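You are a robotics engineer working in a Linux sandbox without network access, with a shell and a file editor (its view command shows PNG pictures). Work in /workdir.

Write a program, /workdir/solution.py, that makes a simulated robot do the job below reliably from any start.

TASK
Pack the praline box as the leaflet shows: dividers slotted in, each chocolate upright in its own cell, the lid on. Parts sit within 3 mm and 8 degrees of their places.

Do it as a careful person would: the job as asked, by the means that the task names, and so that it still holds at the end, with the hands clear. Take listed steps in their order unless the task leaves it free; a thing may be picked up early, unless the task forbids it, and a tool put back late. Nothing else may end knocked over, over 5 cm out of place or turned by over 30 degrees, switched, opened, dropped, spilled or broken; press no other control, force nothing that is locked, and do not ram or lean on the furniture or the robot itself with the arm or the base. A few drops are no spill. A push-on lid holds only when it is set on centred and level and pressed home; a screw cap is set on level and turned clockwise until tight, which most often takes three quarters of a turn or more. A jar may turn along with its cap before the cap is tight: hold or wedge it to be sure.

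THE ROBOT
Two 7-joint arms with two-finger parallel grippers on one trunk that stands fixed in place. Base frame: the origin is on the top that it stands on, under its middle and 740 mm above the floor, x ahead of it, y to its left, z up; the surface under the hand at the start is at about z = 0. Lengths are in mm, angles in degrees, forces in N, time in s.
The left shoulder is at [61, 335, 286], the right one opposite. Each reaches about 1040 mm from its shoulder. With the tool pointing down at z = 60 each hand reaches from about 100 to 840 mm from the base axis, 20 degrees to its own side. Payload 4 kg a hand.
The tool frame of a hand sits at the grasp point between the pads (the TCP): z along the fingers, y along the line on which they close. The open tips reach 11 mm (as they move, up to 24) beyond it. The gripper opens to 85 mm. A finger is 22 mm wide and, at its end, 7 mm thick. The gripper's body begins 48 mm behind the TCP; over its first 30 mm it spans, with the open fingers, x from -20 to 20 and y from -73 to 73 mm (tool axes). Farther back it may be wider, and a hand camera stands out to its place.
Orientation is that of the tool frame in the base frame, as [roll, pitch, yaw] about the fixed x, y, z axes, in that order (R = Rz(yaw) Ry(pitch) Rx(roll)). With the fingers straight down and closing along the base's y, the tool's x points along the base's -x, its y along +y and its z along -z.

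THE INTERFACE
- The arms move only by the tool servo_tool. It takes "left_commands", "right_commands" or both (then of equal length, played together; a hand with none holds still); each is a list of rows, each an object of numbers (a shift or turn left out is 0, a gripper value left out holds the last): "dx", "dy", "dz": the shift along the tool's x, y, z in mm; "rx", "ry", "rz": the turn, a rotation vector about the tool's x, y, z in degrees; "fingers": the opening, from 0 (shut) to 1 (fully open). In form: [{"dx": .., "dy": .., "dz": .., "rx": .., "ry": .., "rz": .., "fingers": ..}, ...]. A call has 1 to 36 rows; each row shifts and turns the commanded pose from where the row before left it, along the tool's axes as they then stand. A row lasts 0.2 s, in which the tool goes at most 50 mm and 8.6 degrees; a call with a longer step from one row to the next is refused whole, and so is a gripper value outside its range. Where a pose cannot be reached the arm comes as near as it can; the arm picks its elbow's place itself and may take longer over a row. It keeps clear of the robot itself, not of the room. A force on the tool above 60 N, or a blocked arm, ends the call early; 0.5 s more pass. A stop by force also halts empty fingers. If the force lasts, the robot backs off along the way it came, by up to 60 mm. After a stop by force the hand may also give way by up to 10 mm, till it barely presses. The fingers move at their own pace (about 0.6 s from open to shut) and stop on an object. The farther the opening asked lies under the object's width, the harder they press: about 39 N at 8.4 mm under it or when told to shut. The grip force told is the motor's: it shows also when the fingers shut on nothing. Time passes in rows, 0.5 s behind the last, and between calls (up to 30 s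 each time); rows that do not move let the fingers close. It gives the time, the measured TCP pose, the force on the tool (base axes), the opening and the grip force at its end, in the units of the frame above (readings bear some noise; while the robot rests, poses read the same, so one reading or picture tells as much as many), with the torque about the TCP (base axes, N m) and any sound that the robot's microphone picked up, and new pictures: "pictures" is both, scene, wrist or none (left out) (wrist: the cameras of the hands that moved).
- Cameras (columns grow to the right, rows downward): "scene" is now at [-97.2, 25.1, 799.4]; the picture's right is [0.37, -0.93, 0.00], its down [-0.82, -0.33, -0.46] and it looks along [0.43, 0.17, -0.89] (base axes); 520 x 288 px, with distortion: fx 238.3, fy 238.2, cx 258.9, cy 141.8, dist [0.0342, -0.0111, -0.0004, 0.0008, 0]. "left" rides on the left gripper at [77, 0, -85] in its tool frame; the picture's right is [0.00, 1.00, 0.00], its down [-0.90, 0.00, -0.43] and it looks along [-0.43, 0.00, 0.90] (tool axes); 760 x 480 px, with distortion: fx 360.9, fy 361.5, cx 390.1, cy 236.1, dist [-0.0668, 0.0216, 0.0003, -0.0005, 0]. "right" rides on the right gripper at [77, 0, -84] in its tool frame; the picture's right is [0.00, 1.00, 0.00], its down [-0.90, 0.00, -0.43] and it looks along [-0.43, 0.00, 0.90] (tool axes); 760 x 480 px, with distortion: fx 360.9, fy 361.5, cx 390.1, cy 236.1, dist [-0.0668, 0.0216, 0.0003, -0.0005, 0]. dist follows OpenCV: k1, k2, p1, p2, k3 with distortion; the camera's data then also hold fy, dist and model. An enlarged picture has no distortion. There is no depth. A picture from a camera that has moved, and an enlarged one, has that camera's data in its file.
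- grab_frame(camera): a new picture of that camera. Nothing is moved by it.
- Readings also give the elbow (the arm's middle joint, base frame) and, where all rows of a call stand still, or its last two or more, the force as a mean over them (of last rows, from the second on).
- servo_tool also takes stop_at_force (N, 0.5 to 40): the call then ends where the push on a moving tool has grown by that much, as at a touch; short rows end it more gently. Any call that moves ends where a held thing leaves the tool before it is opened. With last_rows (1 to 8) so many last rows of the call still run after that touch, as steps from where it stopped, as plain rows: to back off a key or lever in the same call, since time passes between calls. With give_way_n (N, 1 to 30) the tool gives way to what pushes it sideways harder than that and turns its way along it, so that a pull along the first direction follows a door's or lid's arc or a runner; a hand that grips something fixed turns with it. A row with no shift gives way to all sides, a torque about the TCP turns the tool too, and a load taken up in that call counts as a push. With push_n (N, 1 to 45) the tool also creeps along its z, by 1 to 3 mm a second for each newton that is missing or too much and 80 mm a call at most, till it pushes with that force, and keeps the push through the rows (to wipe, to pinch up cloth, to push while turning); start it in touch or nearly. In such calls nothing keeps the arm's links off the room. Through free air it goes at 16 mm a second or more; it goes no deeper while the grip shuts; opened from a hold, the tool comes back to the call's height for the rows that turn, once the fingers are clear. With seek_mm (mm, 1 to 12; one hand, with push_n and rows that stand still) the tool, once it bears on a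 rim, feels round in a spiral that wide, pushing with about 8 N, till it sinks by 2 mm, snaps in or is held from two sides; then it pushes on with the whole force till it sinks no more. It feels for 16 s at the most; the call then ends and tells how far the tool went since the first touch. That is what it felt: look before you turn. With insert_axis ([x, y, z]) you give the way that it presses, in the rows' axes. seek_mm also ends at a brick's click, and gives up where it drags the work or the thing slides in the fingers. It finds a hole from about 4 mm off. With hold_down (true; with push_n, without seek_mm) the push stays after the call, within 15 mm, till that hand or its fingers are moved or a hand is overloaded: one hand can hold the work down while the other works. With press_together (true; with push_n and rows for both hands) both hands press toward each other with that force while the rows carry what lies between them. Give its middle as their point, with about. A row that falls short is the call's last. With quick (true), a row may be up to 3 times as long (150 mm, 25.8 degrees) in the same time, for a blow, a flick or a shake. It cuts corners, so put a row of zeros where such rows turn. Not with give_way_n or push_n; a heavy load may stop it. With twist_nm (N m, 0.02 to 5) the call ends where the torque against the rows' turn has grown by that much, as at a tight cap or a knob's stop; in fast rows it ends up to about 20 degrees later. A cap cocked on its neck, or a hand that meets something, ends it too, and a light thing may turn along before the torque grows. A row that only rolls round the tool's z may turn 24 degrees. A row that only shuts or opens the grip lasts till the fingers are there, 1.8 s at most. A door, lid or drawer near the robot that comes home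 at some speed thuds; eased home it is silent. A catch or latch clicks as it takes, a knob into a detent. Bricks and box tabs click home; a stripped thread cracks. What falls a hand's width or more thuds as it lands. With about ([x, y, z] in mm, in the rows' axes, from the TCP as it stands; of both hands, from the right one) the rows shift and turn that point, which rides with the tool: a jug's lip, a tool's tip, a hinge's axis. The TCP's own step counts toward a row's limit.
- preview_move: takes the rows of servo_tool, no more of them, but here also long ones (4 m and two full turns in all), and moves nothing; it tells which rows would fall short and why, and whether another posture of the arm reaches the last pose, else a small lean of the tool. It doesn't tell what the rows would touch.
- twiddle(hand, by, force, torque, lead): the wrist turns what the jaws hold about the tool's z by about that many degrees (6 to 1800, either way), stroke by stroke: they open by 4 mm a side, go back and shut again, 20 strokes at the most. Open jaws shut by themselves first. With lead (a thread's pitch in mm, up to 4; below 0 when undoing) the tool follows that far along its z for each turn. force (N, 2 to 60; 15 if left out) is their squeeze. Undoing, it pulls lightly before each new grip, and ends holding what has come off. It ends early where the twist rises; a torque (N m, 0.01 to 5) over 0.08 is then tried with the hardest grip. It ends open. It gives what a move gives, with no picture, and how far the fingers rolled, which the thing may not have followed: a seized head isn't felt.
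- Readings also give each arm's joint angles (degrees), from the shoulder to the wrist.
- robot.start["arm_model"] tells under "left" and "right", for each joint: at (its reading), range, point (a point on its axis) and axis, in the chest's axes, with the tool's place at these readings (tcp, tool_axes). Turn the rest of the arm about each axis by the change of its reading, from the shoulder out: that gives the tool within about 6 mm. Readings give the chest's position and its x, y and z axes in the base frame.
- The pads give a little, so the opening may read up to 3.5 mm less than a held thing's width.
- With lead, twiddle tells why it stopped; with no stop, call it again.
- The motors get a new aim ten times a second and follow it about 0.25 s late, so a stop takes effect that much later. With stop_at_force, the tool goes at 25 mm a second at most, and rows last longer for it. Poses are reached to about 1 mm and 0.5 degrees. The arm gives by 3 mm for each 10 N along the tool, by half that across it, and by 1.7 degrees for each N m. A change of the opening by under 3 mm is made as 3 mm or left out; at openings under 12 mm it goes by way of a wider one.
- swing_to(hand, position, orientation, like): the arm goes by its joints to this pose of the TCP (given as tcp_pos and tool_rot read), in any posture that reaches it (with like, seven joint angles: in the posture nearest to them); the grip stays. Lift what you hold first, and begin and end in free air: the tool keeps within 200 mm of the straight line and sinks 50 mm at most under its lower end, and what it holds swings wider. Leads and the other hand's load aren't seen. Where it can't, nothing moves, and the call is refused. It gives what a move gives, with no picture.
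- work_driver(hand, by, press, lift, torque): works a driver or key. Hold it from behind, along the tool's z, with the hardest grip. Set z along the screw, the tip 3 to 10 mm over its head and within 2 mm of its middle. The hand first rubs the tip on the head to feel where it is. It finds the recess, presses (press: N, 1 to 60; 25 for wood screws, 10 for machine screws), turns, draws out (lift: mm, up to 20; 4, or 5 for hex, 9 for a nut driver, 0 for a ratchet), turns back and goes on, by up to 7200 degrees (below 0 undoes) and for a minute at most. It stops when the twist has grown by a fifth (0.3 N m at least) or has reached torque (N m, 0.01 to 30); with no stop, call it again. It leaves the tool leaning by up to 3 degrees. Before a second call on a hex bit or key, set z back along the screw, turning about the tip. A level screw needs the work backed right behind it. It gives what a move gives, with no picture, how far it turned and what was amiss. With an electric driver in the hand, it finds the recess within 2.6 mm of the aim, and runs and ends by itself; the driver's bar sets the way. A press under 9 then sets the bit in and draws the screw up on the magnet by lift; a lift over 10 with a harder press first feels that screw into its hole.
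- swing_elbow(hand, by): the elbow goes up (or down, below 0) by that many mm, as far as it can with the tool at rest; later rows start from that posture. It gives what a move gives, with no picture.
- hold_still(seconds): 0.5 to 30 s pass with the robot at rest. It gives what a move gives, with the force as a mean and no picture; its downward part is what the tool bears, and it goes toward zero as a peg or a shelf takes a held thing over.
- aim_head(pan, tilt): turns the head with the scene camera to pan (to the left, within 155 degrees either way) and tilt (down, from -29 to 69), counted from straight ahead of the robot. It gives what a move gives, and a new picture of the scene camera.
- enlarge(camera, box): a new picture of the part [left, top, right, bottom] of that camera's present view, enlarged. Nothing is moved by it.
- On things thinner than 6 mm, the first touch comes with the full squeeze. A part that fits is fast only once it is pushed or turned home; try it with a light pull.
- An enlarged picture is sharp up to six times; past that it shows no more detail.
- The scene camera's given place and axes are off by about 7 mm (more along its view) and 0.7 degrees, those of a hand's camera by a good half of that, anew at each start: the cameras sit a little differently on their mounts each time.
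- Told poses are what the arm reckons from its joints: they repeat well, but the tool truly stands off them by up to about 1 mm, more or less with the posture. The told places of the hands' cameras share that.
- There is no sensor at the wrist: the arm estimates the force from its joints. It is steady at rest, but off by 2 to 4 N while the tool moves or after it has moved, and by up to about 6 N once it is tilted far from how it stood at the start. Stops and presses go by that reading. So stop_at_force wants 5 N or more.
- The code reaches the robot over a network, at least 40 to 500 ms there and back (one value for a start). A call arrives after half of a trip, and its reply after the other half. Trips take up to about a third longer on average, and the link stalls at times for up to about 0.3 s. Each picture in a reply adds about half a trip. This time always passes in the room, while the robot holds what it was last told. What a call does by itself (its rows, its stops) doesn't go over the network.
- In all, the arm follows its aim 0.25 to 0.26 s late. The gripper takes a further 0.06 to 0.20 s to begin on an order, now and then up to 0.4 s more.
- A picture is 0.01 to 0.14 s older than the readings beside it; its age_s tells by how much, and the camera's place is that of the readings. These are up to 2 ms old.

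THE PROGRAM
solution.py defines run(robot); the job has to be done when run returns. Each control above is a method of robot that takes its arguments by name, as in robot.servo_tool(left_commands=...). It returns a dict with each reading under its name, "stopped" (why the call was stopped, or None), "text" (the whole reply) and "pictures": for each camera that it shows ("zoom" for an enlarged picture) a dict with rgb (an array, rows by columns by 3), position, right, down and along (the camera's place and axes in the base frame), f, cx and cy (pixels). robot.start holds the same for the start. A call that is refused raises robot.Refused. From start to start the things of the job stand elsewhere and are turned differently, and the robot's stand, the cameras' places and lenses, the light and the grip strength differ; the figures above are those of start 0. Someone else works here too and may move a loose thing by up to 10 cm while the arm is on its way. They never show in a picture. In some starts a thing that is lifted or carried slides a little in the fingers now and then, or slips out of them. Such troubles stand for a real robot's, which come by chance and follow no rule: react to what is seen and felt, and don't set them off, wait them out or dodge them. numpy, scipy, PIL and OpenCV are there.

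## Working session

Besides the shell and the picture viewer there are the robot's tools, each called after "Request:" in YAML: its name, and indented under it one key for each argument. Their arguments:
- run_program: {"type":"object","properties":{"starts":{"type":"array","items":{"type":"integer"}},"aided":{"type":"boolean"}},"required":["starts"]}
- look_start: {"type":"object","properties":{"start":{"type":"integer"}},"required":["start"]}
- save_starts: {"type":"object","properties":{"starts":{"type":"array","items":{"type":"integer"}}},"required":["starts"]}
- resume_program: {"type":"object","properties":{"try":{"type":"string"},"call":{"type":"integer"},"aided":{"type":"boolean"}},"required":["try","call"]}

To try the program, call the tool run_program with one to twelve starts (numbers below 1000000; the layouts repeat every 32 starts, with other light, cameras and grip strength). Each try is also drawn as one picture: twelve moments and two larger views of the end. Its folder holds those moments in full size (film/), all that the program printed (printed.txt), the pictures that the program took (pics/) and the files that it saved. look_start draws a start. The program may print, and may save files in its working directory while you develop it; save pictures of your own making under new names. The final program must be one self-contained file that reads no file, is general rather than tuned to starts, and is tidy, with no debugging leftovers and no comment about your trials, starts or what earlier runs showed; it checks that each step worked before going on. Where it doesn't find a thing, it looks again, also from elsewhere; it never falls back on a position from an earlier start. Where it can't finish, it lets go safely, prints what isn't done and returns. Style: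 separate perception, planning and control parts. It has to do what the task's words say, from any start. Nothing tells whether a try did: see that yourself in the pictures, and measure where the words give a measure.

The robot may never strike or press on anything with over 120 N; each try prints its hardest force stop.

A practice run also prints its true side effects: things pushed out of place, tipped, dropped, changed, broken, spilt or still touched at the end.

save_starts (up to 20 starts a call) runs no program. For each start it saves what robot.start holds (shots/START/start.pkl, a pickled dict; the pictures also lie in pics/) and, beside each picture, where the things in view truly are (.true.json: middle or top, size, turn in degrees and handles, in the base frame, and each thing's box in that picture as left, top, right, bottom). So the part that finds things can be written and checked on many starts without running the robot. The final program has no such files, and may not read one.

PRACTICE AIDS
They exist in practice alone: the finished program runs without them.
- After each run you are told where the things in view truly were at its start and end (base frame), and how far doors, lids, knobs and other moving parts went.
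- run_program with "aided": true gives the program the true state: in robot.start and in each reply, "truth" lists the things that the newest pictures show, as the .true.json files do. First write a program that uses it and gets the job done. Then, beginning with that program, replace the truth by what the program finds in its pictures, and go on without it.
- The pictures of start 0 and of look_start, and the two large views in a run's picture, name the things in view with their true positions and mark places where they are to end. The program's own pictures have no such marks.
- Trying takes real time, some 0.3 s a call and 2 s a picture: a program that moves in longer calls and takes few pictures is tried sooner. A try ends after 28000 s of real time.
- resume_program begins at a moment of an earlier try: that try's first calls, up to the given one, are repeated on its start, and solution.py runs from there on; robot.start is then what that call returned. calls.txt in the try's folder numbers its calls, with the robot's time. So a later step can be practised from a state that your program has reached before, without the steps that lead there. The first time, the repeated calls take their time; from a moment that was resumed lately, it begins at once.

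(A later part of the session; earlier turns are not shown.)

Request:
run_program:
  starts: [6,7,38,39,40,41,42,43,44,45,46,47]
  aided: true

```text
start 6: the program ran to its end; ended at 319 s after 246 calls; force stops 0; side effects: none; picture: runs/021_start6/film.png
truly, at the start (base frame, mm): long divider strip middle [128.0, 108.0, 22.0], turned -94.0 degrees; long divider strip middle [161.0, 105.0, 22.0], turned -94.0 degrees; short divider strip middle [193.0, 103.0, 22.0], turned -94.0 degrees; short divider strip middle [226.0, 101.0, 22.0], turned -94.0 degrees; ribboned lid middle [329.0, 94.0, 38.0], turned -94.0 degrees; cherry bonbon middle [316.0, -477.0, 16.0], turned -114.0 degrees; pistachio praline middle [250.0, -623.0, 16.0], turned -74.0 degrees; white truffle middle [283.0, -550.0, 16.0], turned -34.0 degrees; hazelnut praline middle [356.0, -583.0, 16.0], turned 6.0 degrees; foil bonbon middle [323.0, -656.0, 16.0], turned 46.0 degrees; hazelnut praline middle [389.0, -510.0, 16.0], turned 86.0 degrees; white truffle middle [219.0, -521.0, 16.0], turned 126.0 degrees; pistachio praline middle [186.0, -594.0, 16.0], turned 166.0 degrees; cherry bonbon middle [252.0, -448.0, 16.0], turned -154.0 degrees; praline leaflet middle [615.0, -209.0, 133.0], turned -91.0 degrees; praline tray middle [301.0, -558.0, 6.0], turned -114.0 degrees
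truly, at the end (base frame, mm): long divider strip middle [128.0, 108.0, 22.0], turned -94.0 degrees; long divider strip middle [161.0, 105.0, 22.0], turned -94.0 degrees; short divider strip middle [193.0, 103.0, 22.0], turned -94.0 degrees; short divider strip middle [226.0, 101.0, 22.0], turned -94.0 degrees; ribboned lid middle [329.0, 94.0, 38.0], turned -94.0 degrees; cherry bonbon middle [316.0, -477.0, 16.0], turned -114.0 degrees; pistachio praline middle [250.0, -622.0, 16.0], turned -74.0 degrees; white truffle middle [284.0, -548.0, 16.0], turned -39.0 degrees; hazelnut praline middle [355.0, -583.0, 16.0], turned 11.0 degrees; foil bonbon middle [324.0, -655.0, 16.0], turned 45.0 degrees; hazelnut praline middle [394.0, -604.0, 16.0], turned 83.0 degrees; white truffle middle [219.0, -521.0, 16.0], turned 126.0 degrees; pistachio praline middle [186.0, -594.0, 16.0], turned 166.0 degrees; cherry bonbon middle [252.0, -448.0, 16.0], turned -154.0 degrees; praline tray middle [301.0, -558.0, 6.0], turned -114.0 degrees; praline box middle [325.0, -215.0, 34.0], turned -90.0 degrees

start 7: the program ran to its end; ended at 248 s after 201 calls; force stops 0; side effects: pb white2 broken; pb gold4 broken; picture: runs/021_start7/film.png
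truly, at the start (base frame, mm): long divider strip middle [169.0, 319.0, 22.0], turned -85.0 degrees; long divider strip middle [202.0, 322.0, 22.0], turned -85.0 degrees; short divider strip middle [235.0, 325.0, 22.0], turned -85.0 degrees; short divider strip middle [267.0, 328.0, 22.0], turned -85.0 degrees; ribboned lid middle [370.0, 337.0, 38.0], turned -85.0 degrees; cherry bonbon middle [300.0, -279.0, 16.0], turned -87.0 degrees; pistachio praline middle [309.0, -438.0, 16.0], turned -47.0 degrees; white truffle middle [305.0, -359.0, 16.0], turned -7.0 degrees; hazelnut praline middle [385.0, -354.0, 16.0], turned 33.0 degrees; foil bonbon middle [389.0, -434.0, 16.0], turned 73.0 degrees; hazelnut praline middle [380.0, -274.0, 16.0], turned 113.0 degrees; white truffle middle [235.0, -363.0, 16.0], turned 153.0 degrees; pistachio praline middle [239.0, -443.0, 16.0], turned -167.0 degrees; cherry bonbon middle [230.0, -283.0, 16.0], turned -127.0 degrees; praline leaflet middle [611.0, -95.0, 133.0], turned -93.0 degrees; praline box middle [325.0, -15.0, 34.0], turned -90.0 degrees
truly, at the end (base frame, mm): long divider strip middle [169.0, 319.0, 22.0], turned -85.0 degrees; long divider strip middle [202.0, 322.0, 22.0], turned -85.0 degrees; short divider strip middle [235.0, 325.0, 22.0], turned -85.0 degrees; short divider strip middle [267.0, 328.0, 22.0], turned -85.0 degrees; ribboned lid middle [370.0, 337.0, 38.0], turned -85.0 degrees; cherry bonbon middle [300.0, -279.0, 16.0], turned -87.0 degrees; pistachio praline middle [309.0, -439.0, 16.0], turned -46.0 degrees; white truffle middle [304.0, -360.0, 16.0], turned -8.0 degrees; hazelnut praline middle [385.0, -356.0, 16.0], turned 34.0 degrees; foil bonbon middle [344.0, -375.0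, 16.0], turned 70.0 degrees; hazelnut praline middle [379.0, -276.0, 16.0], turned 105.0 degrees; white truffle middle [235.0, -363.0, 16.0], turned 153.0 degrees; pistachio praline middle [239.0, -443.0, 16.0], turned -167.0 degrees; cherry bonbon middle [230.0, -283.0, 16.0], turned -127.0 degrees; praline tray middle [325.0, -357.0, 6.0], turned -87.0 degrees; praline box middle [325.0, -15.0, 34.0], turned -90.0 degrees

start 38: the program ran to its end; ended at 431 s after 261 calls; force stops 0; side effects: none; picture: runs/021_start38/film.png
truly, at the start (base frame, mm): long divider strip middle [128.0, 108.0, 22.0], turned -94.0 degrees; long divider strip middle [161.0, 105.0, 22.0], turned -94.0 degrees; short divider strip middle [193.0, 103.0, 22.0], turned -94.0 degrees; short divider strip middle [226.0, 101.0, 22.0], turned -94.0 degrees; ribboned lid middle [329.0, 93.0, 38.0], turned -94.0 degrees; cherry bonbon middle [316.0, -477.0, 16.0], turned -114.0 degrees; white truffle middle [283.0, -550.0, 16.0], turned -34.0 degrees; hazelnut praline middle [356.0, -583.0, 16.0], turned 6.0 degrees; foil bonbon middle [323.0, -656.0, 16.0], turned 46.0 degrees; hazelnut praline middle [389.0, -510.0, 16.0], turned 86.0 degrees; cherry bonbon middle [252.0, -448.0, 16.0], turned -154.0 degrees; praline leaflet middle [615.0, -209.0, 133.0], turned -91.0 degrees; praline box middle [325.0, -215.0, 34.0], turned -90.0 degrees; packing jig middle [325.0, -215.0, 13.0], turned -90.0 degrees; praline tray middle [301.0, -558.0, 6.0], turned -114.0 degrees; divider board middle [260.0, 98.0, 10.0], turned -94.0 degrees
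truly, at the end (base frame, mm): long divider strip middle [128.0, 108.0, 22.0], turned -94.0 degrees; long divider strip middle [161.0, 105.0, 22.0], turned -94.0 degrees; short divider strip middle [193.0, 103.0, 22.0], turned -94.0 degrees; short divider strip middle [226.0, 101.0, 22.0], turned -94.0 degrees; ribboned lid middle [329.0, 93.0, 38.0], turned -94.0 degrees; cherry bonbon middle [316.0, -477.0, 16.0], turned -114.0 degrees; pistachio praline middle [250.0, -626.0, 16.0], turned -75.0 degrees; white truffle middle [283.0, -551.0, 16.0], turned -35.0 degrees; hazelnut praline middle [356.0, -585.0, 16.0], turned 14.0 degrees; foil bonbon middle [323.0, -657.0, 16.0], turned 45.0 degrees; hazelnut praline middle [389.0, -511.0, 16.0], turned 85.0 degrees; white truffle middle [219.0, -521.0, 16.0], turned 126.0 degrees; pistachio praline middle [186.0, -594.0, 16.0], turned 166.0 degrees; cherry bonbon middle [252.0, -448.0, 16.0], turned -154.0 degrees; praline tray middle [301.0, -558.0, 6.0], turned -114.0 degrees; praline box middle [325.0, -215.0, 34.0], turned -90.0 degrees

start 39: the program ran to its end; ended at 292 s after 254 calls; force stops 0; side effects: none; picture: runs/021_start39/film.png
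truly, at the start (base frame, mm): long divider strip middle [169.0, 319.0, 22.0], turned -85.0 degrees; long divider strip middle [202.0, 322.0, 22.0], turned -85.0 degrees; short divider strip middle [235.0, 325.0, 22.0], turned -85.0 degrees; short divider strip middle [267.0, 328.0, 22.0], turned -85.0 degrees; ribboned lid middle [370.0, 337.0, 38.0], turned -85.0 degrees; cherry bonbon middle [300.0, -279.0, 16.0], turned -87.0 degrees; pistachio praline middle [309.0, -438.0, 16.0], turned -47.0 degrees; white truffle middle [305.0, -359.0, 16.0], turned -7.0 degrees; hazelnut praline middle [385.0, -354.0, 16.0], turned 33.0 degrees; foil bonbon middle [389.0, -434.0, 16.0], turned 73.0 degrees; hazelnut praline middle [380.0, -274.0, 16.0], turned 113.0 degrees; white truffle middle [235.0, -363.0, 16.0], turned 153.0 degrees; pistachio praline middle [239.0, -443.0, 16.0], turned -167.0 degrees; cherry bonbon middle [230.0, -283.0, 16.0], turned -127.0 degrees; praline tray middle [325.0, -357.0, 6.0], turned -87.0 degrees; praline leaflet middle [611.0, -95.0, 133.0], turned -93.0 degrees
truly, at the end (base frame, mm): long divider strip middle [169.0, 319.0, 22.0], turned -85.0 degrees; long divider strip middle [202.0, 322.0, 22.0], turned -85.0 degrees; short divider strip middle [235.0, 325.0, 22.0], turned -85.0 degrees; short divider strip middle [267.0, 328.0, 22.0], turned -85.0 degrees; ribboned lid middle [370.0, 337.0, 38.0], turned -85.0 degrees; cherry bonbon middle [300.0, -279.0, 16.0], turned -87.0 degrees; pistachio praline middle [310.0, -437.0, 16.0], turned -45.0 degrees; white truffle middle [246.0, -400.0, 16.0], turned -6.0 degrees; hazelnut praline middle [385.0, -353.0, 16.0], turned 34.0 degrees; foil bonbon middle [389.0, -434.0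, 16.0], turned 75.0 degrees; hazelnut praline middle [380.0, -275.0, 16.0], turned 112.0 degrees; white truffle middle [235.0, -363.0, 16.0], turned 153.0 degrees; pistachio praline middle [239.0, -443.0, 16.0], turned -167.0 degrees; cherry bonbon middle [230.0, -283.0, 16.0], turned -127.0 degrees; praline tray middle [325.0, -357.0, 6.0], turned -87.0 degrees; praline box middle [325.0, -15.0, 34.0], turned -90.0 degrees

start 40: the program ran to its end; ended at 293 s after 262 calls; force stops 0; side effects: none; picture: runs/021_start40/film.png
truly, at the start (base frame, mm): long divider strip middle [179.0, 282.0, 22.0], turned -88.0 degrees; long divider strip middle [212.0, 283.0, 22.0], turned -88.0 degrees; short divider strip middle [245.0, 284.0, 22.0], turned -88.0 degrees; short divider strip middle [278.0, 285.0, 22.0], turned -88.0 degrees; ribboned lid middle [381.0, 288.0, 38.0], turned -88.0 degrees; cherry bonbon middle [327.0, -259.0, 16.0], turned -95.0 degrees; pistachio praline middle [313.0, -419.0, 16.0], turned -55.0 degrees; white truffle middle [320.0, -339.0, 16.0], turned -15.0 degrees; hazelnut praline middle [400.0, -346.0, 16.0], turned 25.0 degrees; foil bonbon middle [393.0, -425.0, 16.0], turned 65.0 degrees; hazelnut praline middle [406.0, -266.0, 16.0], turned 105.0 degrees; white truffle middle [250.0, -333.0, 16.0], turned 145.0 degrees; pistachio praline middle [244.0, -413.0, 16.0], turned -175.0 degrees; cherry bonbon middle [257.0, -253.0, 16.0], turned -135.0 degrees; praline leaflet middle [623.0, -25.0, 133.0], turned -89.0 degrees; praline box middle [325.0, -15.0, 34.0], turned -90.0 degrees
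truly, at the end (base frame, mm): long divider strip middle [179.0, 282.0, 22.0], turned -88.0 degrees; long divider strip middle [212.0, 283.0, 22.0], turned -88.0 degrees; short divider strip middle [245.0, 284.0, 22.0], turned -88.0 degrees; short divider strip middle [278.0, 285.0, 22.0], turned -88.0 degrees; ribboned lid middle [381.0, 288.0, 38.0], turned -88.0 degrees; cherry bonbon middle [326.0, -261.0, 16.0], turned -96.0 degrees; pistachio praline middle [313.0, -419.0, 16.0], turned -54.0 degrees; white truffle middle [320.0, -339.0, 16.0], turned -15.0 degrees; hazelnut praline middle [400.0, -349.0, 16.0], turned 24.0 degrees; foil bonbon middle [393.0, -427.0, 16.0], turned 66.0 degrees; hazelnut praline middle [369.0, -320.0, 16.0], turned 105.0 degrees; white truffle middle [250.0, -333.0, 16.0], turned 145.0 degrees; pistachio praline middle [244.0, -413.0, 16.0], turned -175.0 degrees; cherry bonbon middle [257.0, -253.0, 16.0], turned -135.0 degrees; praline tray middle [340.0, -341.0, 6.0], turned -95.0 degrees; praline box middle [325.0, -15.0, 34.0], turned -90.0 degrees

start 41: the program ran to its end; ended at 338 s after 260 calls; force stops 0; side effects: none; picture: runs/021_start41/film.png
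truly, at the start (base frame, mm): long divider strip middle [206.0, 61.0, 22.0], turned -84.0 degrees; long divider strip middle [238.0, 65.0, 22.0], turned -84.0 degrees; short divider strip middle [271.0, 68.0, 22.0], turned -84.0 degrees; short divider strip middle [304.0, 72.0, 22.0], turned -84.0 degrees; ribboned lid middle [406.0, 83.0, 38.0], turned -84.0 degrees; cherry bonbon middle [240.0, -475.0, 16.0], turned -83.0 degrees; pistachio praline middle [260.0, -634.0, 16.0], turned -43.0 degrees; white truffle middle [250.0, -555.0, 16.0], turned -3.0 degrees; hazelnut praline middle [329.0, -544.0, 16.0], turned 37.0 degrees; foil bonbon middle [340.0, -624.0, 16.0], turned 77.0 degrees; hazelnut praline middle [319.0, -465.0, 16.0], turned 117.0 degrees; white truffle middle [180.0, -564.0, 16.0], turned 157.0 degrees; pistachio praline middle [191.0, -643.0, 16.0], turned -163.0 degrees; cherry bonbon middle [170.0, -484.0, 16.0], turned -123.0 degrees; praline tray middle [270.0, -552.0, 6.0], turned -83.0 degrees; praline leaflet middle [622.0, -214.0, 133.0], turned -88.0 degrees
truly, at the end (base frame, mm): long divider strip middle [206.0, 61.0, 22.0], turned -84.0 degrees; long divider strip middle [238.0, 65.0, 22.0], turned -84.0 degrees; short divider strip middle [271.0, 68.0, 22.0], turned -84.0 degrees; short divider strip middle [304.0, 72.0, 22.0], turned -84.0 degrees; ribboned lid middle [406.0, 83.0, 38.0], turned -84.0 degrees; cherry bonbon middle [240.0, -475.0, 16.0], turned -83.0 degrees; pistachio praline middle [258.0, -635.0, 16.0], turned -44.0 degrees; white truffle middle [251.0, -555.0, 16.0], turned -3.0 degrees; hazelnut praline middle [330.0, -547.0, 16.0], turned 39.0 degrees; foil bonbon middle [340.0, -627.0, 16.0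], turned 76.0 degrees; hazelnut praline middle [319.0, -465.0, 16.0], turned 117.0 degrees; white truffle middle [179.0, -563.0, 16.0], turned 158.0 degrees; pistachio praline middle [205.0, -595.0, 16.0], turned -163.0 degrees; cherry bonbon middle [170.0, -484.0, 16.0], turned -123.0 degrees; praline tray middle [270.0, -552.0, 6.0], turned -83.0 degrees; praline box middle [325.0, -215.0, 34.0], turned -90.0 degrees

start 42: the program ran to its end; ended at 311 s after 269 calls; force stops 0; side effects: none; picture: runs/021_start42/film.png
truly, at the start (base frame, mm): long divider strip middle [163.0, 325.0, 22.0], turned -102.0 degrees; long divider strip middle [196.0, 319.0, 22.0], turned -102.0 degrees; short divider strip middle [228.0, 312.0, 22.0], turned -102.0 degrees; short divider strip middle [260.0, 306.0, 22.0], turned -102.0 degrees; ribboned lid middle [361.0, 285.0, 38.0], turned -102.0 degrees; cherry bonbon middle [279.0, -285.0, 16.0], turned -82.0 degrees; pistachio praline middle [303.0, -443.0, 16.0], turned -42.0 degrees; white truffle middle [291.0, -364.0, 16.0], turned -2.0 degrees; hazelnut praline middle [370.0, -352.0, 16.0], turned 38.0 degrees; foil bonbon middle [382.0, -432.0, 16.0], turned 78.0 degrees; hazelnut praline middle [358.0, -273.0, 16.0], turned 118.0 degrees; white truffle middle [222.0, -374.0, 16.0], turned 158.0 degrees; pistachio praline middle [233.0, -454.0, 16.0], turned -162.0 degrees; cherry bonbon middle [210.0, -295.0, 16.0], turned -122.0 degrees; praline leaflet middle [603.0, -101.0, 133.0], turned -92.0 degrees; praline box middle [325.0, -15.0, 34.0], turned -90.0 degrees
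truly, at the end (base frame, mm): long divider strip middle [163.0, 325.0, 22.0], turned -102.0 degrees; long divider strip middle [196.0, 319.0, 22.0], turned -102.0 degrees; short divider strip middle [228.0, 312.0, 22.0], turned -102.0 degrees; short divider strip middle [260.0, 306.0, 22.0], turned -102.0 degrees; ribboned lid middle [361.0, 285.0, 38.0], turned -102.0 degrees; cherry bonbon middle [278.0, -283.0, 16.0], turned -80.0 degrees; pistachio praline middle [305.0, -441.0, 16.0], turned -45.0 degrees; white truffle middle [291.0, -364.0, 16.0], turned -2.0 degrees; hazelnut praline middle [371.0, -350.0, 16.0], turned 40.0 degrees; foil bonbon middle [430.0, -365.0, 16.0], turned 80.0 degrees; hazelnut praline middle [358.0, -272.0, 16.0], turned 106.0 degrees; white truffle middle [222.0, -374.0, 16.0], turned 158.0 degrees; pistachio praline middle [233.0, -454.0, 16.0], turned -162.0 degrees; cherry bonbon middle [210.0, -295.0, 16.0], turned -122.0 degrees; praline tray middle [311.0, -361.0, 6.0], turned -82.0 degrees; praline box middle [325.0, -15.0, 34.0], turned -90.0 degrees

start 43: the program ran to its end; ended at 373 s after 260 calls; force stops 0; side effects: none; picture: runs/021_start43/film.png
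truly, at the start (base frame, mm): long divider strip middle [127.0, 118.0, 22.0], turned -102.0 degrees; long divider strip middle [159.0, 111.0, 22.0], turned -102.0 degrees; short divider strip middle [191.0, 104.0, 22.0], turned -102.0 degrees; short divider strip middle [223.0, 98.0, 22.0], turned -102.0 degrees; ribboned lid middle [324.0, 76.0, 38.0], turned -102.0 degrees; cherry bonbon middle [285.0, -477.0, 16.0], turned -94.0 degrees; pistachio praline middle [273.0, -636.0, 16.0], turned -54.0 degrees; white truffle middle [279.0, -556.0, 16.0], turned -14.0 degrees; hazelnut praline middle [358.0, -562.0, 16.0], turned 26.0 degrees; foil bonbon middle [353.0, -642.0, 16.0], turned 66.0 degrees; hazelnut praline middle [364.0, -483.0, 16.0], turned 106.0 degrees; praline tray middle [299.0, -558.0, 6.0], turned -94.0 degrees; praline leaflet middle [573.0, -208.0, 133.0], turned -89.0 degrees; praline box middle [325.0, -215.0, 34.0], turned -90.0 degrees; packing jig middle [325.0, -215.0, 13.0], turned -90.0 degrees; divider board middle [257.0, 91.0, 10.0], turned -102.0 degrees
truly, at the end (base frame, mm): long divider strip middle [127.0, 118.0, 22.0], turned -102.0 degrees; long divider strip middle [159.0, 111.0, 22.0], turned -102.0 degrees; short divider strip middle [191.0, 104.0, 22.0], turned -102.0 degrees; short divider strip middle [223.0, 98.0, 22.0], turned -102.0 degrees; ribboned lid middle [324.0, 76.0, 38.0], turned -102.0 degrees; cherry bonbon middle [285.0, -477.0, 16.0], turned -94.0 degrees; pistachio praline middle [271.0, -636.0, 16.0], turned -45.0 degrees; white truffle middle [279.0, -556.0, 16.0], turned -14.0 degrees; hazelnut praline middle [359.0, -562.0, 16.0], turned 20.0 degrees; foil bonbon middle [312.0, -574.0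, 16.0], turned 74.0 degrees; hazelnut praline middle [366.0, -483.0, 16.0], turned 105.0 degrees; white truffle middle [209.0, -551.0, 16.0], turned 146.0 degrees; pistachio praline middle [204.0, -631.0, 16.0], turned -166.0 degrees; cherry bonbon middle [215.0, -471.0, 16.0], turned -134.0 degrees; praline tray middle [299.0, -558.0, 6.0], turned -94.0 degrees; praline box middle [325.0, -215.0, 34.0], turned -90.0 degrees

start 44: the program ran to its end; ended at 381 s after 261 calls; force stops 0; side effects: none; picture: runs/021_start44/film.png
truly, at the start (base frame, mm): short divider strip middle [225.0, 527.0, 22.0], turned -93.0 degrees; short divider strip middle [257.0, 525.0, 22.0], turned -93.0 degrees; ribboned lid middle [360.0, 519.0, 38.0], turned -93.0 degrees; cherry bonbon middle [231.0, -12.0, 16.0], turned -92.0 degrees; pistachio praline middle [225.0, -171.0, 16.0], turned -52.0 degrees; white truffle middle [228.0, -91.0, 16.0], turned -12.0 degrees; hazelnut praline middle [308.0, -94.0, 16.0], turned 28.0 degrees; foil bonbon middle [305.0, -174.0, 16.0], turned 68.0 degrees; hazelnut praline middle [311.0, -14.0, 16.0], turned 108.0 degrees; white truffle middle [158.0, -89.0, 16.0], turned 148.0 degrees; pistachio praline middle [155.0, -169.0, 16.0], turned -172.0 degrees; cherry bonbon middle [161.0, -9.0, 16.0], turned -132.0 degrees; divider board middle [291.0, 523.0, 10.0], turned -93.0 degrees; praline box middle [325.0, 185.0, 34.0], turned -90.0 degrees; praline leaflet middle [618.0, 121.0, 133.0], turned -92.0 degrees; praline tray middle [248.0, -92.0, 6.0], turned -92.0 degrees
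truly, at the end (base frame, mm): short divider strip middle [257.0, 525.0, 22.0], turned -93.0 degrees; ribboned lid middle [360.0, 519.0, 38.0], turned -93.0 degrees; cherry bonbon middle [232.0, -11.0, 16.0], turned -92.0 degrees; pistachio praline middle [225.0, -171.0, 16.0], turned -52.0 degrees; white truffle middle [229.0, -89.0, 16.0], turned -13.0 degrees; hazelnut praline middle [308.0, -93.0, 16.0], turned 28.0 degrees; foil bonbon middle [305.0, -174.0, 16.0], turned 68.0 degrees; white truffle middle [158.0, -89.0, 16.0], turned 148.0 degrees; pistachio praline middle [155.0, -169.0, 16.0], turned -172.0 degrees; cherry bonbon middle [161.0, -7.0, 16.0], turned -134.0 degrees; praline tray middle [248.0, -92.0, 6.0], turned -92.0 degrees; praline box middle [325.0, 185.0, 34.0], turned -90.0 degrees; packing jig middle [325.0, 185.0, 13.0], turned -90.0 degrees; divider board middle [291.0, 523.0, 10.0], turned -93.0 degrees

start 45: the program ran to its end; ended at 276 s after 261 calls; force stops 0; side effects: none; picture: runs/021_start45/film.png
truly, at the start (base frame, mm): long divider strip middle [216.0, 384.0, 22.0], turned -86.0 degrees; long divider strip middle [248.0, 387.0, 22.0], turned -86.0 degrees; short divider strip middle [281.0, 389.0, 22.0], turned -86.0 degrees; short divider strip middle [314.0, 391.0, 22.0], turned -86.0 degrees; ribboned lid middle [417.0, 399.0, 38.0], turned -86.0 degrees; cherry bonbon middle [316.0, -178.0, 16.0], turned -108.0 degrees; pistachio praline middle [267.0, -330.0, 16.0], turned -68.0 degrees; white truffle middle [291.0, -254.0, 16.0], turned -28.0 degrees; hazelnut praline middle [367.0, -279.0, 16.0], turned 12.0 degrees; foil bonbon middle [343.0, -355.0, 16.0], turned 52.0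 degrees; hazelnut praline middle [392.0, -203.0, 16.0], turned 92.0 degrees; white truffle middle [225.0, -233.0, 16.0], turned 132.0 degrees; pistachio praline middle [200.0, -309.0, 16.0], turned 172.0 degrees; cherry bonbon middle [249.0, -157.0, 16.0], turned -148.0 degrees; praline box middle [325.0, 85.0, 34.0], turned -90.0 degrees; praline leaflet middle [629.0, 85.0, 133.0], turned -90.0 degrees
truly, at the end (base frame, mm): long divider strip middle [216.0, 384.0, 22.0], turned -86.0 degrees; long divider strip middle [248.0, 387.0, 22.0], turned -86.0 degrees; short divider strip middle [281.0, 389.0, 22.0], turned -86.0 degrees; short divider strip middle [314.0, 391.0, 22.0], turned -86.0 degrees; ribboned lid middle [417.0, 399.0, 38.0], turned -86.0 degrees; cherry bonbon middle [316.0, -178.0, 16.0], turned -107.0 degrees; pistachio praline middle [267.0, -330.0, 16.0], turned -68.0 degrees; white truffle middle [291.0, -254.0, 16.0], turned -28.0 degrees; hazelnut praline middle [367.0, -279.0, 16.0], turned 13.0 degrees; foil bonbon middle [345.0, -354.0, 16.0], turned 51.0 degrees; hazelnut praline middle [438.0, -247.0, 16.0], turned 95.0 degrees; white truffle middle [225.0, -233.0, 16.0], turned 132.0 degrees; pistachio praline middle [200.0, -309.0, 16.0], turned 172.0 degrees; cherry bonbon middle [250.0, -157.0, 16.0], turned -148.0 degrees; praline tray middle [310.0, -260.0, 6.0], turned -108.0 degrees; praline box middle [325.0, 85.0, 34.0], turned -90.0 degrees

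start 46: the program ran to its end; ended at 302 s after 260 calls; force stops 0; side effects: none; picture: runs/021_start46/film.png
truly, at the start (base frame, mm): long divider strip middle [201.0, 313.0, 22.0], turned -94.0 degrees; long divider strip middle [234.0, 311.0, 22.0], turned -94.0 degrees; short divider strip middle [267.0, 309.0, 22.0], turned -94.0 degrees; short divider strip middle [300.0, 306.0, 22.0], turned -94.0 degrees; ribboned lid middle [403.0, 300.0, 38.0], turned -94.0 degrees; cherry bonbon middle [292.0, -262.0, 16.0], turned -95.0 degrees; pistachio praline middle [278.0, -422.0, 16.0], turned -55.0 degrees; white truffle middle [285.0, -342.0, 16.0], turned -15.0 degrees; hazelnut praline middle [364.0, -349.0, 16.0], turned 25.0 degrees; foil bonbon middle [357.0, -429.0, 16.0], turned 65.0 degrees; hazelnut praline middle [372.0, -270.0, 16.0], turned 105.0 degrees; white truffle middle [215.0, -336.0, 16.0], turned 145.0 degrees; pistachio praline middle [208.0, -416.0, 16.0], turned -175.0 degrees; cherry bonbon middle [222.0, -256.0, 16.0], turned -135.0 degrees; praline leaflet middle [617.0, 16.0, 133.0], turned -88.0 degrees; praline box middle [325.0, -15.0, 34.0], turned -90.0 degrees
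truly, at the end (base frame, mm): long divider strip middle [201.0, 313.0, 22.0], turned -94.0 degrees; long divider strip middle [234.0, 311.0, 22.0], turned -94.0 degrees; short divider strip middle [267.0, 309.0, 22.0], turned -94.0 degrees; short divider strip middle [300.0, 306.0, 22.0], turned -94.0 degrees; ribboned lid middle [403.0, 300.0, 38.0], turned -94.0 degrees; cherry bonbon middle [292.0, -262.0, 16.0], turned -103.0 degrees; pistachio praline middle [278.0, -424.0, 16.0], turned -54.0 degrees; white truffle middle [285.0, -342.0, 16.0], turned -15.0 degrees; hazelnut praline middle [365.0, -349.0, 16.0], turned 24.0 degrees; foil bonbon middle [359.0, -432.0, 16.0], turned 65.0 degrees; hazelnut praline middle [373.0, -270.0, 16.0], turned 105.0 degrees; white truffle middle [215.0, -336.0, 16.0], turned 145.0 degrees; pistachio praline middle [208.0, -416.0, 16.0], turned -175.0 degrees; cherry bonbon middle [222.0, -256.0, 16.0], turned -135.0 degrees; praline tray middle [305.0, -344.0, 6.0], turned -95.0 degrees; praline box middle [325.0, -15.0, 34.0], turned -90.0 degrees

start 47: the program ran to its end; ended at 452 s after 265 calls; force stops 0; side effects: none; picture: runs/021_start47/film.png
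truly, at the start (base frame, mm): long divider strip middle [151.0, 62.0, 22.0], turned -88.0 degrees; long divider strip middle [184.0, 63.0, 22.0], turned -88.0 degrees; short divider strip middle [217.0, 65.0, 22.0], turned -88.0 degrees; short divider strip middle [250.0, 66.0, 22.0], turned -88.0 degrees; ribboned lid middle [353.0, 70.0, 38.0], turned -88.0 degrees; cherry bonbon middle [253.0, -460.0, 16.0], turned -79.0 degrees; pistachio praline middle [282.0, -618.0, 16.0], turned -39.0 degrees; white truffle middle [267.0, -539.0, 16.0], turned 1.0 degrees; hazelnut praline middle [346.0, -524.0, 16.0], turned 41.0 degrees; foil bonbon middle [361.0, -603.0, 16.0], turned 81.0 degrees; hazelnut praline middle [331.0, -446.0, 16.0], turned 121.0 degrees; white truffle middle [199.0, -552.0, 16.0], turned 161.0 degrees; pistachio praline middle [213.0, -630.0, 16.0], turned -159.0 degrees; cherry bonbon middle [184.0, -473.0, 16.0], turned -119.0 degrees; praline leaflet middle [591.0, -171.0, 133.0], turned -85.0 degrees; praline box middle [325.0, -215.0, 34.0], turned -90.0 degrees
truly, at the end (base frame, mm): long divider strip middle [151.0, 62.0, 22.0], turned -88.0 degrees; long divider strip middle [184.0, 63.0, 22.0], turned -88.0 degrees; short divider strip middle [217.0, 65.0, 22.0], turned -88.0 degrees; short divider strip middle [250.0, 66.0, 22.0], turned -88.0 degrees; ribboned lid middle [353.0, 70.0, 38.0], turned -88.0 degrees; cherry bonbon middle [253.0, -460.0, 16.0], turned -79.0 degrees; pistachio praline middle [282.0, -619.0, 16.0], turned -41.0 degrees; white truffle middle [267.0, -539.0, 16.0], turned 1.0 degrees; hazelnut praline middle [346.0, -524.0, 16.0], turned 42.0 degrees; foil bonbon middle [361.0, -605.0, 16.0],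 turned 79.0 degrees; hazelnut praline middle [331.0, -446.0, 16.0], turned 121.0 degrees; white truffle middle [199.0, -552.0, 16.0], turned 161.0 degrees; pistachio praline middle [213.0, -630.0, 16.0], turned -160.0 degrees; cherry bonbon middle [184.0, -473.0, 16.0], turned -119.0 degrees; praline tray middle [287.0, -535.0, 6.0], turned -79.0 degrees; praline box middle [325.0, -215.0, 34.0], turned -90.0 degrees
```

```bash
cd /workdir; for s in 6 7 38 39 40 41 42 43 44 45 46 47; do echo "== $s"; python3 - <<E
import re
for l in open('runs/021_start$s/log.txt'):
    if ' C ' in l:
        z=[int(m.group(2)) for m in re.finditer(r'\[(-?\d+) (-?\d+) t',l)]
        if 'missed' in l or 'STOP' in l or not z or max(z)-min(z)>2 or len(z)<5 or l.split()[3]=='0': print(l.strip()[:170])
E
done
```

```text
== 6
[22 39] C 0 f19 [-1 -1 t0 w28] [-0 -1 t0 w28] [-0 -0 t0 w28] [-0 -1 t0 w28] [-0 -1 t0 w28]
== 7
[13 33] C 0 missed
[74 100] C 4 missed
[80 109] C 5 missed
[140 176] C 9 missed
[146 184] C 10 missed
== 38
[24 52] C 0 f16 [0 0 t0 w28] [-0 2 t0 w28] [-1 0 t2 w27] [-1 -0 t2 w27] [-1 1 t2 w27]
== 39
[23 41] C 0 f16 [-0 0 t0 w25] [-0 1 t0 w25] [-1 0 t0 w25] [-1 1 t0 w25] [-0 0 t0 w25]
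[180 214] C 9 missed
== 40
[23 36] C 0 f28 [1 2 t0 w27] [1 1 t0 w27] [1 1 t0 w27] [1 1 t0 w27] [0 1 t0 w27]
== 41
[23 42] C 0 f16 [-0 1 t0 w26] [0 1 t0 w26] [1 1 t0 w26] [-0 0 t0 w26] [0 1 t0 w26]
== 42
[25 43] C 0 f31 [-0 -1 t0 w27] [-0 -1 t0 w27] [-1 -2 t0 w27] [-1 -1 t0 w27] [-1 -1 t0 w27]
== 43
[23 46] C 0 f18 [-0 0 t0 w28] [0 0 t0 w28] [0 0 t0 w28] [-0 -1 t0 w28] [-0 -0 t0 w28]
== 44
[24 46] C 0 f29 [-1 -0 t0 w27] [-1 1 t0 w27] [-0 0 t0 w27] [-0 1 t0 w27] [-1 0 t0 w27]
== 45
[23 36] C 0 f35 [1 0 t0 w28] [0 0 t0 w28] [0 -0 t0 w28] [-0 0 t0 w28] [-0 -0 t0 w28]
== 46
[22 38] C 0 f26 [-1 1 t0 w27] [-1 0 t0 w27] [-1 0 t0 w27] [-1 0 t0 w27] [-1 -0 t0 w27]
== 47
[25 54] C 0 f13 [2 0 t0 w26] [2 0 t0 w26] [2 -0 t0 w26] [2 0 t0 w26] [2 0 t0 w26]
```

```bash
cd /workdir; grep " C " runs/021_start7/log.txt | cut -c1-120; echo; grep -B3 -A2 SLIP runs/014_start7/log.txt | cut -c1-170; echo ---; grep -B4 -A3 SLIP runs/015_start7/log.txt | cut -c1-170; grep -A14 "plan lid" runs/015_start7/log.txt | cut -c1-190; echo ---;  grep -B4 -A3 SLIP runs/016_start6/log.txt | cut -c1-170; grep -c SLIP runs/01[456]*/log.txt | grep -v ":0"
```

```text
[13 33] C 0 missed
[29 48] C 1 f39 [-1 1 t0 w28] [-1 1 t0 w28] [-1 0 t0 w28] [-1 1 t0 w28] [-1 0 t0 w28]
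[48 66] C 2 f40 [-1 1 t0 w28] [-0 1 t0 w27] [0 1 t0 w27] [-1 1 t0 w27] [-1 0 t0 w27]
[66 88] C 3 f40 [-0 0 t0 w27] [-0 1 t0 w27] [0 1 t0 w27] [-0 0 t0 w27] [0 1 t0 w27]
[74 100] C 4 missed
[80 109] C 5 missed
[96 124] C 6 f40 [-1 1 t0 w28] [-0 1 t0 w28] [-1 1 t0 w28] [-1 1 t0 w28] [-1 0 t0 w28]
[114 142] C 7 f41 [-1 1 t0 w27] [-1 0 t0 w27] [-2 1 t0 w27] [-1 1 t0 w27] [-1 0 t0 w27]
[132 164] C 8 f40 [-2 0 t0 w27] [-2 1 t0 w27] [-2 1 t0 w27] [-1 0 t0 w27] [-2 0 t0 w27]
[140 176] C 9 missed
[146 184] C 10 missed
[162 201] C 11 f39 [1 1 t0 w28] [0 1 t0 w28] [0 1 t0 w28] [1 0 t0 w28] [-0 0 t0 w28]
[180 220] C 12 f40 [1 0 t0 w27] [-0 0 t0 w27] [0 0 t0 w27] [0 0 t0 w27] [1 1 t0 w27]
[198 242] C 13 f40 [1 0 t0 w27] [-0 0 t0 w27] [0 1 t0 w27] [-0 1 t0 w27] [1 0 t0 w27]

---
[303 502] plan lid left 0.02 [ 0.    0.   21.96] 4.86 5.0 0.0
[305 505]   part (369.1 336.0 20.0 | 0.0 0.0 4.9) TRUE 370 337 38 y-85 t0
[308 510]   grip 16.0 41.5 (0.5 -1.7 45.6 | 180.0 -5.1 89.8) [ 0.9 -0.1 -1.3]
[309 511] lag left [1.62 0.11] []
[312 516]   held (-0.3 0.2 -4.9 | -0.6 0.4 -0.4) 0.77 box (-0.1 -0.1 0.0 | 0.0 0.0 0.0) 0.94 TRUE 360 -29 72 y-90 t0
[314 518]   held (0.1 0.2 -9.1 | -1.1 -0.4 -0.1) 0.85 box (0.1 -0.2 0.0 | 0.0 0.0 -0.0) 0.97 TRUE 290 -29 68 y-90 t0
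[315 520] lag left [8.93 0.77] []
[316 521] SHORT left [8.46 0.73] None [  63.5   34.2   13.   100.6   -6.4   50.1 -137.9] [  54.71   34.42    0.    101.05    3.95   48.74 -147.06]
[318 522]   down True (-4.0 -5.2 60.8 | -0.4 0.5 0.1) [-2.2 -0.3  0.9]
[319 525]   push (-4.1 -5.8 60.3 | -0.4 0.5 0.1) [-6.5  1.5 24.1] time: 525.3
left_tcp_pos: [321.2, -21.9, 105.9]
left_tool_rot: [-179.5, -4.7, 89.7]
left_ft_force: [-6.5, 1.5, 24.1]
left_mean force: [-6.19, 2.46, 22.61]
left_ft_torque: [0.15, -0.03, -0.12]
---
[38 70]   grip 2.4 13.9 (-2.1 -0.3 33.0 | 180.0 -5.0 -0.1) [ 1.3 -0.4  0.9]
[42 78]   box (0.4 -0.2 0.0 | 0.0 0.0 -0.0) 1.0 0.97 TRUE 325 -215 34 y-90 t0
[42 78]    ends -0.53 -0.13 0.69
[42 78]   held (-0.5 -0.6 0.0 | 0.0 0.0 0.3) -0.28 2.4 TRUE 337 -202 73 y90 t0
[43 80] SLIP [ 348.96 -212.2    69.8 ] 0.0 stopped in row 3 (right hand): the held thing left the tool; the commanded pose is now the measured one 3
[43 80] SETBACK long it slipped out of the fingers
[48 88]    ODD long divider strip [343.0, -207.0, 46.0] 90.0 12
[48 88] plan long right 0.01 [ 0.    0.   10.26] 86.18 5.0 -90.0
--
[455 708] lag right [1.86 0.22] []
[457 709]   part (251.1 -623.0 4.0 | 0.0 0.0 -120.0) TRUE 250 -623 16 y-74 t0
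[460 714]   grip 26.9 7.5 (-0.9 0.4 37.0 | -179.9 -0.1 -0.3) [ 0.8 -0.6  1.4]
[461 714]   held (0.1 -0.2 0.0 | 0.0 0.0 0.0) 0.92 26.9 TRUE 250 -623 16 y-74 t0
[463 718] SLIP [ 375.36 -462.12   70.9 ] 21.9 stopped in row 10 (right hand): the held thing left the tool; the commanded pose is now the measured one 19
[463 718] SETBACK pistachio it slipped out of the fingers
[467 723]    ODD long divider strip [353.0, -197.0, 39.0] 92.0 90
[467 723]    ODD long divider strip [355.0, -207.0, 39.0] 91.0 90
runs/016_start13/log.txt:1
runs/016_start6/log.txt:2
```

```bash
cd /workdir; for d in runs/015_start* runs/016_start*; do echo "== $d $(grep -m1 ' grip' $d/log.txt | cut -c1-40)"; grep -A9 -m1 "plan lid" $d/log.txt | grep -E "grip|held" | cut -c1-150; done; echo; grep -E "grip|held|END|SETB" runs/014_start7/log.txt | head -24 | cut -c1-140; grep -E "grip|held|END|SETB" runs/015_start7/log.txt | head -14 | cut -c1-140
```

```text
== runs/015_start1 [46 102]   grip 2.4 32.1 (5.0 -0.1 34.0 
[278 542]   grip 16.0 38.2 (0.3 5.8 46.4 | -179.8 15.1 90.2) [0.2 1.6 2.3]
[281 550]   held (0.2 1.7 2.5 | 0.3 0.9 -0.6) 0.66 box (-2.1 -1.1 0.0 | 0.0 0.0 -0.0) 0.18 TRUE 242 249 78 y90 t0
[284 554]   held (2.1 0.7 1.5 | -0.7 -0.0 -0.0) 0.66 box (-2.4 -1.1 0.0 | 0.0 0.0 -0.0) 0.34 TRUE 312 249 78 y90 t0
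== runs/015_start18 [50 90]   grip 2.3 17.4 (-1.9 -0.2 33.2 
[265 420]   grip 15.9 22.8 (0.4 -2.1 45.2 | 179.9 -5.1 89.9) [ 0.8 -1.5 -1.3]
[268 429]   held (0.7 1.5 1.8 | -0.5 -0.2 -0.1) 0.72 box (-0.8 -0.4 0.0 | 0.0 0.0 -0.1) 0.97 TRUE 361 21 79 y90 t0
[270 431]   held (0.7 1.0 1.9 | -0.6 -0.3 -0.1) 0.85 box (-0.6 -0.3 0.0 | 0.0 0.0 -0.1) 0.97 TRUE 292 21 78 y90 t0
== runs/015_start2 [38 63]   grip 2.3 30.0 (-2.6 1.4 31.7 |
== runs/015_start7 [52 96]   grip 2.3 36.2 (-2.4 0.3 32.9 |
[308 510]   grip 16.0 41.5 (0.5 -1.7 45.6 | 180.0 -5.1 89.8) [ 0.9 -0.1 -1.3]
[312 516]   held (-0.3 0.2 -4.9 | -0.6 0.4 -0.4) 0.77 box (-0.1 -0.1 0.0 | 0.0 0.0 0.0) 0.94 TRUE 360 -29 72 y-90 t0
[314 518]   held (0.1 0.2 -9.1 | -1.1 -0.4 -0.1) 0.85 box (0.1 -0.2 0.0 | 0.0 0.0 -0.0) 0.97 TRUE 290 -29 68 y-90 t0
== runs/016_start10 [52 96]   grip 2.4 26.1 (-0.4 0.7 30.8 |
[307 501]   grip 16.0 32.2 (-0.9 -2.4 45.1 | 179.6 -4.8 89.9) [1.  0.8 1.2]
[310 510]   held (-0.8 3.8 7.2 | 0.0 0.0 -0.2) 0.58 (360.5 -25.4 72.6 | -0.0 0.0 -0.5) TRUE 361 -29 84 y90 t0
[312 511]   held (0.8 3.3 6.0 | 0.0 0.0 -0.1) 0.49 (291.1 -26.5 72.1 | -0.0 0.1 -0.4) TRUE 290 -33 77 y90 t0
== runs/016_start11 [41 82]   grip 2.3 19.4 (-2.2 0.4 33.2 |
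[292 495]   grip 16.0 24.4 (0.0 -2.4 44.6 | -179.8 -5.1 89.8) [-2.4  0.1 -0.2]
[294 501]   held (-0.1 2.2 1.4 | 0.0 0.0 -0.2) 0.71 (292.7 -203.1 66.8 | 0.1 -0.2 -179.9) TRUE 292 -202 84 y90 t0
[296 502]   held (0.2 4.2 6.2 | 2.7 -0.2 0.0) 0.59 (362.9 -204.4 71.8 | 2.8 -0.4 -179.8) TRUE 363 -199 82 y90 t0
[298 504]   held (-0.1 -4.5 -5.9 | -3.0 -0.3 -0.0) 0.91 (328.0 -210.5 54.2 | -2.6 -0.2 -179.6) TRUE 328 -210 71 y90 t2
== runs/016_start13 [52 95]   grip 2.4 26.5 (-4.1 -0.1 32.8 
== runs/016_start14 [49 96]   grip 2.3 32.5 (-3.1 0.3 32.6 |
[301 507]   grip 15.9 38.0 (-1.2 -1.7 44.2 | -179.9 -4.9 90.0) [ 0.6 -0.2  0.9]
[303 512]   held (-1.8 4.1 7.8 | 0.0 0.0 0.1) 0.51 (358.7 -25.2 73.9 | -0.2 0.2 -0.0) TRUE 359 -29 84 y-90 t0
== runs/016_start15 [38 68]   grip 2.4 21.4 (-2.5 0.4 32.5 |
== runs/016_start16 [38 70]   grip 2.4 34.1 (-1.3 -0.2 33.0 
[318 501]   grip 16.0 39.2 (-0.2 -0.7 44.5 | 180.0 -4.7 90.0) [-0.6  0.5  2.7]
[321 509]   held (-0.5 3.4 10.7 | 0.0 0.0 -0.0) 0.53 (292.3 -201.9 75.4 | 0.0 -0.4 -179.7) TRUE 292 -198 83 y90 t1
== runs/016_start3 [48 92]   grip 2.3 35.1 (6.7 -0.5 34.7 |
[309 499]   grip 16.1 40.7 (0.5 6.9 46.1 | -179.9 15.0 90.0) [-1.2 -0.3  3.9]
[312 506]   held (0.1 -0.5 1.5 | 0.0 0.0 0.1) 0.66 (242.8 249.2 67.3 | -0.1 0.1 -179.7) TRUE 242 248 84 y90 t0
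[314 508]   held (-0.2 0.7 0.4 | 0.0 0.0 -0.1) 0.66 (313.6 248.8 66.4 | -0.1 0.1 -179.6) TRUE 313 248 82 y90 t0
[316 509]   held (0.4 -0.8 -1.3 | -0.0 0.0 -0.0) 0.71 (277.5 234.9 58.8 | -0.1 0.1 -179.6) TRUE 277 234 76 y90 t0
== runs/016_start5 [39 73]   grip 2.4 23.9 (-3.1 0.3 33.1 |
[291 479]   grip 16.0 29.8 (-0.3 -1.5 44.9 | 179.8 -4.9 89.9) [-2.5 -2.1  2.4]
[293 485]   held (-1.2 0.5 0.6 | -0.0 0.0 -0.0) 0.72 (293.5 -200.9 65.2 | -0.1 0.2 -179.6) TRUE 292 -201 83 y90 t0
[295 486]   held (0.2 -0.0 -0.1 | 0.0 0.0 -0.0) 0.73 (361.5 -199.9 65.6 | -0.2 0.0 -179.6) TRUE 361 -200 83 y90 t0
[297 488]   held (0.1 -0.3 -0.1 | 0.0 0.0 0.1) 0.83 (327.3 -214.5 59.9 | -0.2 0.2 -179.5) TRUE 327 -215 78 y90 t0
== runs/016_start6 [38 70]   grip 2.4 13.9 (-2.1 -0.3 33.0 
[569 884]   grip 16.0 19.6 (-0.7 -2.1 44.7 | -179.8 -4.8 90.2) [ 2.3 -0.7  2.6]
== runs/016_start8 [50 90]   grip 2.4 26.1 (-1.9 0.5 32.9 |
[283 445]   grip 16.1 31.2 (0.3 -1.8 44.6 | -179.9 -5.2 90.1) [-0.2  0.4 -0.7]
[285 449]   held (-0.3 0.5 1.1 | -0.0 0.0 0.1) 0.82 (360.3 -30.3 65.9 | 0.1 -0.3 0.2) TRUE 361 -30 83 y-90 t0
[287 450]   held (3.0 2.4 3.8 | 1.5 -2.1 1.3) 0.49 (293.5 -27.5 69.4 | 1.6 -2.4 1.1) TRUE 291 -30 83 y-90 t0

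[84 141] grip 2.3 36.3 [-0.28 -0.58 32.  ] [179.8    0.   179.97] [ 1.2 -0.7 -0.6]
[87 148] held [-59.13   0.07   0.  ] [0.   0.   0.11] 0.46 z [ -1.13  -0.34 -18.8 ] [0.   0.   0.02] 2.3 TRUE [337.0, 0.0, 71.0] 90.0 tilt 0
[89 150] held [-62.38  -1.49   0.  ] [0.   0.   1.21] 0.28 z [ -2.08  -0.46 -21.91] [ 0.    0.   -0.25] 2.3 TRUE [347.0, 47.0, 63.0] 90.0 ti
[148 236] grip 2.3 36.6 [38.13 -0.29 34.9 ] [-179.8    19.9     0.33] [1.9 0.9 0.6]
[150 240] SHORT right [270.62 119.22] stopped in row 9 (right hand): the held thing left the tool; the commanded pose is now the measured on
[154 249] held [-3.26 -1.06  0.  ] [0.   0.   0.15] 0.05 z [ 0.68 -1.62 23.26] [0.   0.   0.43] 0.0 TRUE [347.0, 45.0, 54.0] 90.0 tilt 19
[156 251] held [ 0.28 -0.14  0.  ] [-0.    0.    0.04] 0.05 z [ 0.9  -0.25 15.63] [0.   0.   0.91] 0.0 TRUE [347.0, 45.0, 54.0] 90.0 tilt 19
[165 264] grip 2.3 35.9 [-0.5   0.31 32.4 ] [ 179.8    -0.2  -179.99] [ 2.3  0.2 -1.3]
[168 268] held [-139.88    1.44    0.  ] [ 0.    0.   -0.31] 0.0 z [ -1.01   1.27 -17.81] [0.   0.   0.02] 2.3 TRUE [331.0, 1.0, 70.0] 0.0 t
[52 96]   grip 2.3 36.2 (-2.4 0.3 32.9 | -179.7 -4.9 0.0) [ 0.5  0.1 -0.7]
[53 96] SETBACK long it slipped out of the fingers
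[66 112]   grip 2.3 36.2 (-2.3 -0.7 33.5 | 179.7 -4.9 -0.0) [-0.2  0.2 -2.4]
[69 117]   held (-0.0 -0.5 0.0 | 0.0 0.0 -0.1) 0.39 2.3 TRUE 314 -27 72 y-90 t0
[73 122]   held (-0.1 0.1 0.0 | 0.0 0.0 -0.1) 0.21 2.3 TRUE 303 -15 55 y-90 t0
[78 128] END long TRUE 303 -14 31 y-90 t1 TRUE 325 -14 34 y-90 t0
[83 137]   grip 2.3 36.5 (-2.2 -0.5 33.2 | -179.9 -4.7 0.2) [ 0.4 -1.  -1.2]
[86 142]   held (-2.0 0.2 0.0 | 0.0 0.0 0.2) 0.46 2.3 TRUE 312 0 71 y-180 t0
[89 145]   held (0.2 0.0 0.0 | 0.0 0.0 -0.1) 0.75 2.3 TRUE 326 9 54 y180 t0
[94 152] END short TRUE 326 9 31 y180 t0 TRUE 326 -15 34 y-90 t0
[99 161]   grip 2.3 36.5 (-2.1 0.5 33.3 | 179.8 -4.9 0.1) [ 1.   0.9 -0.8]
[110 177]   held (-1.9 1.1 -0.0 | -0.0 0.0 0.0) 0.39 2.3 TRUE 312 -29 70 y180 t0
[113 181]   held (0.1 0.2 0.0 | 0.0 0.0 -0.0) 0.37 2.3 TRUE 326 -39 54 y180 t0
[118 188] END short TRUE 325 -40 31 y180 t0 TRUE 326 -15 34 y-90 t0
```

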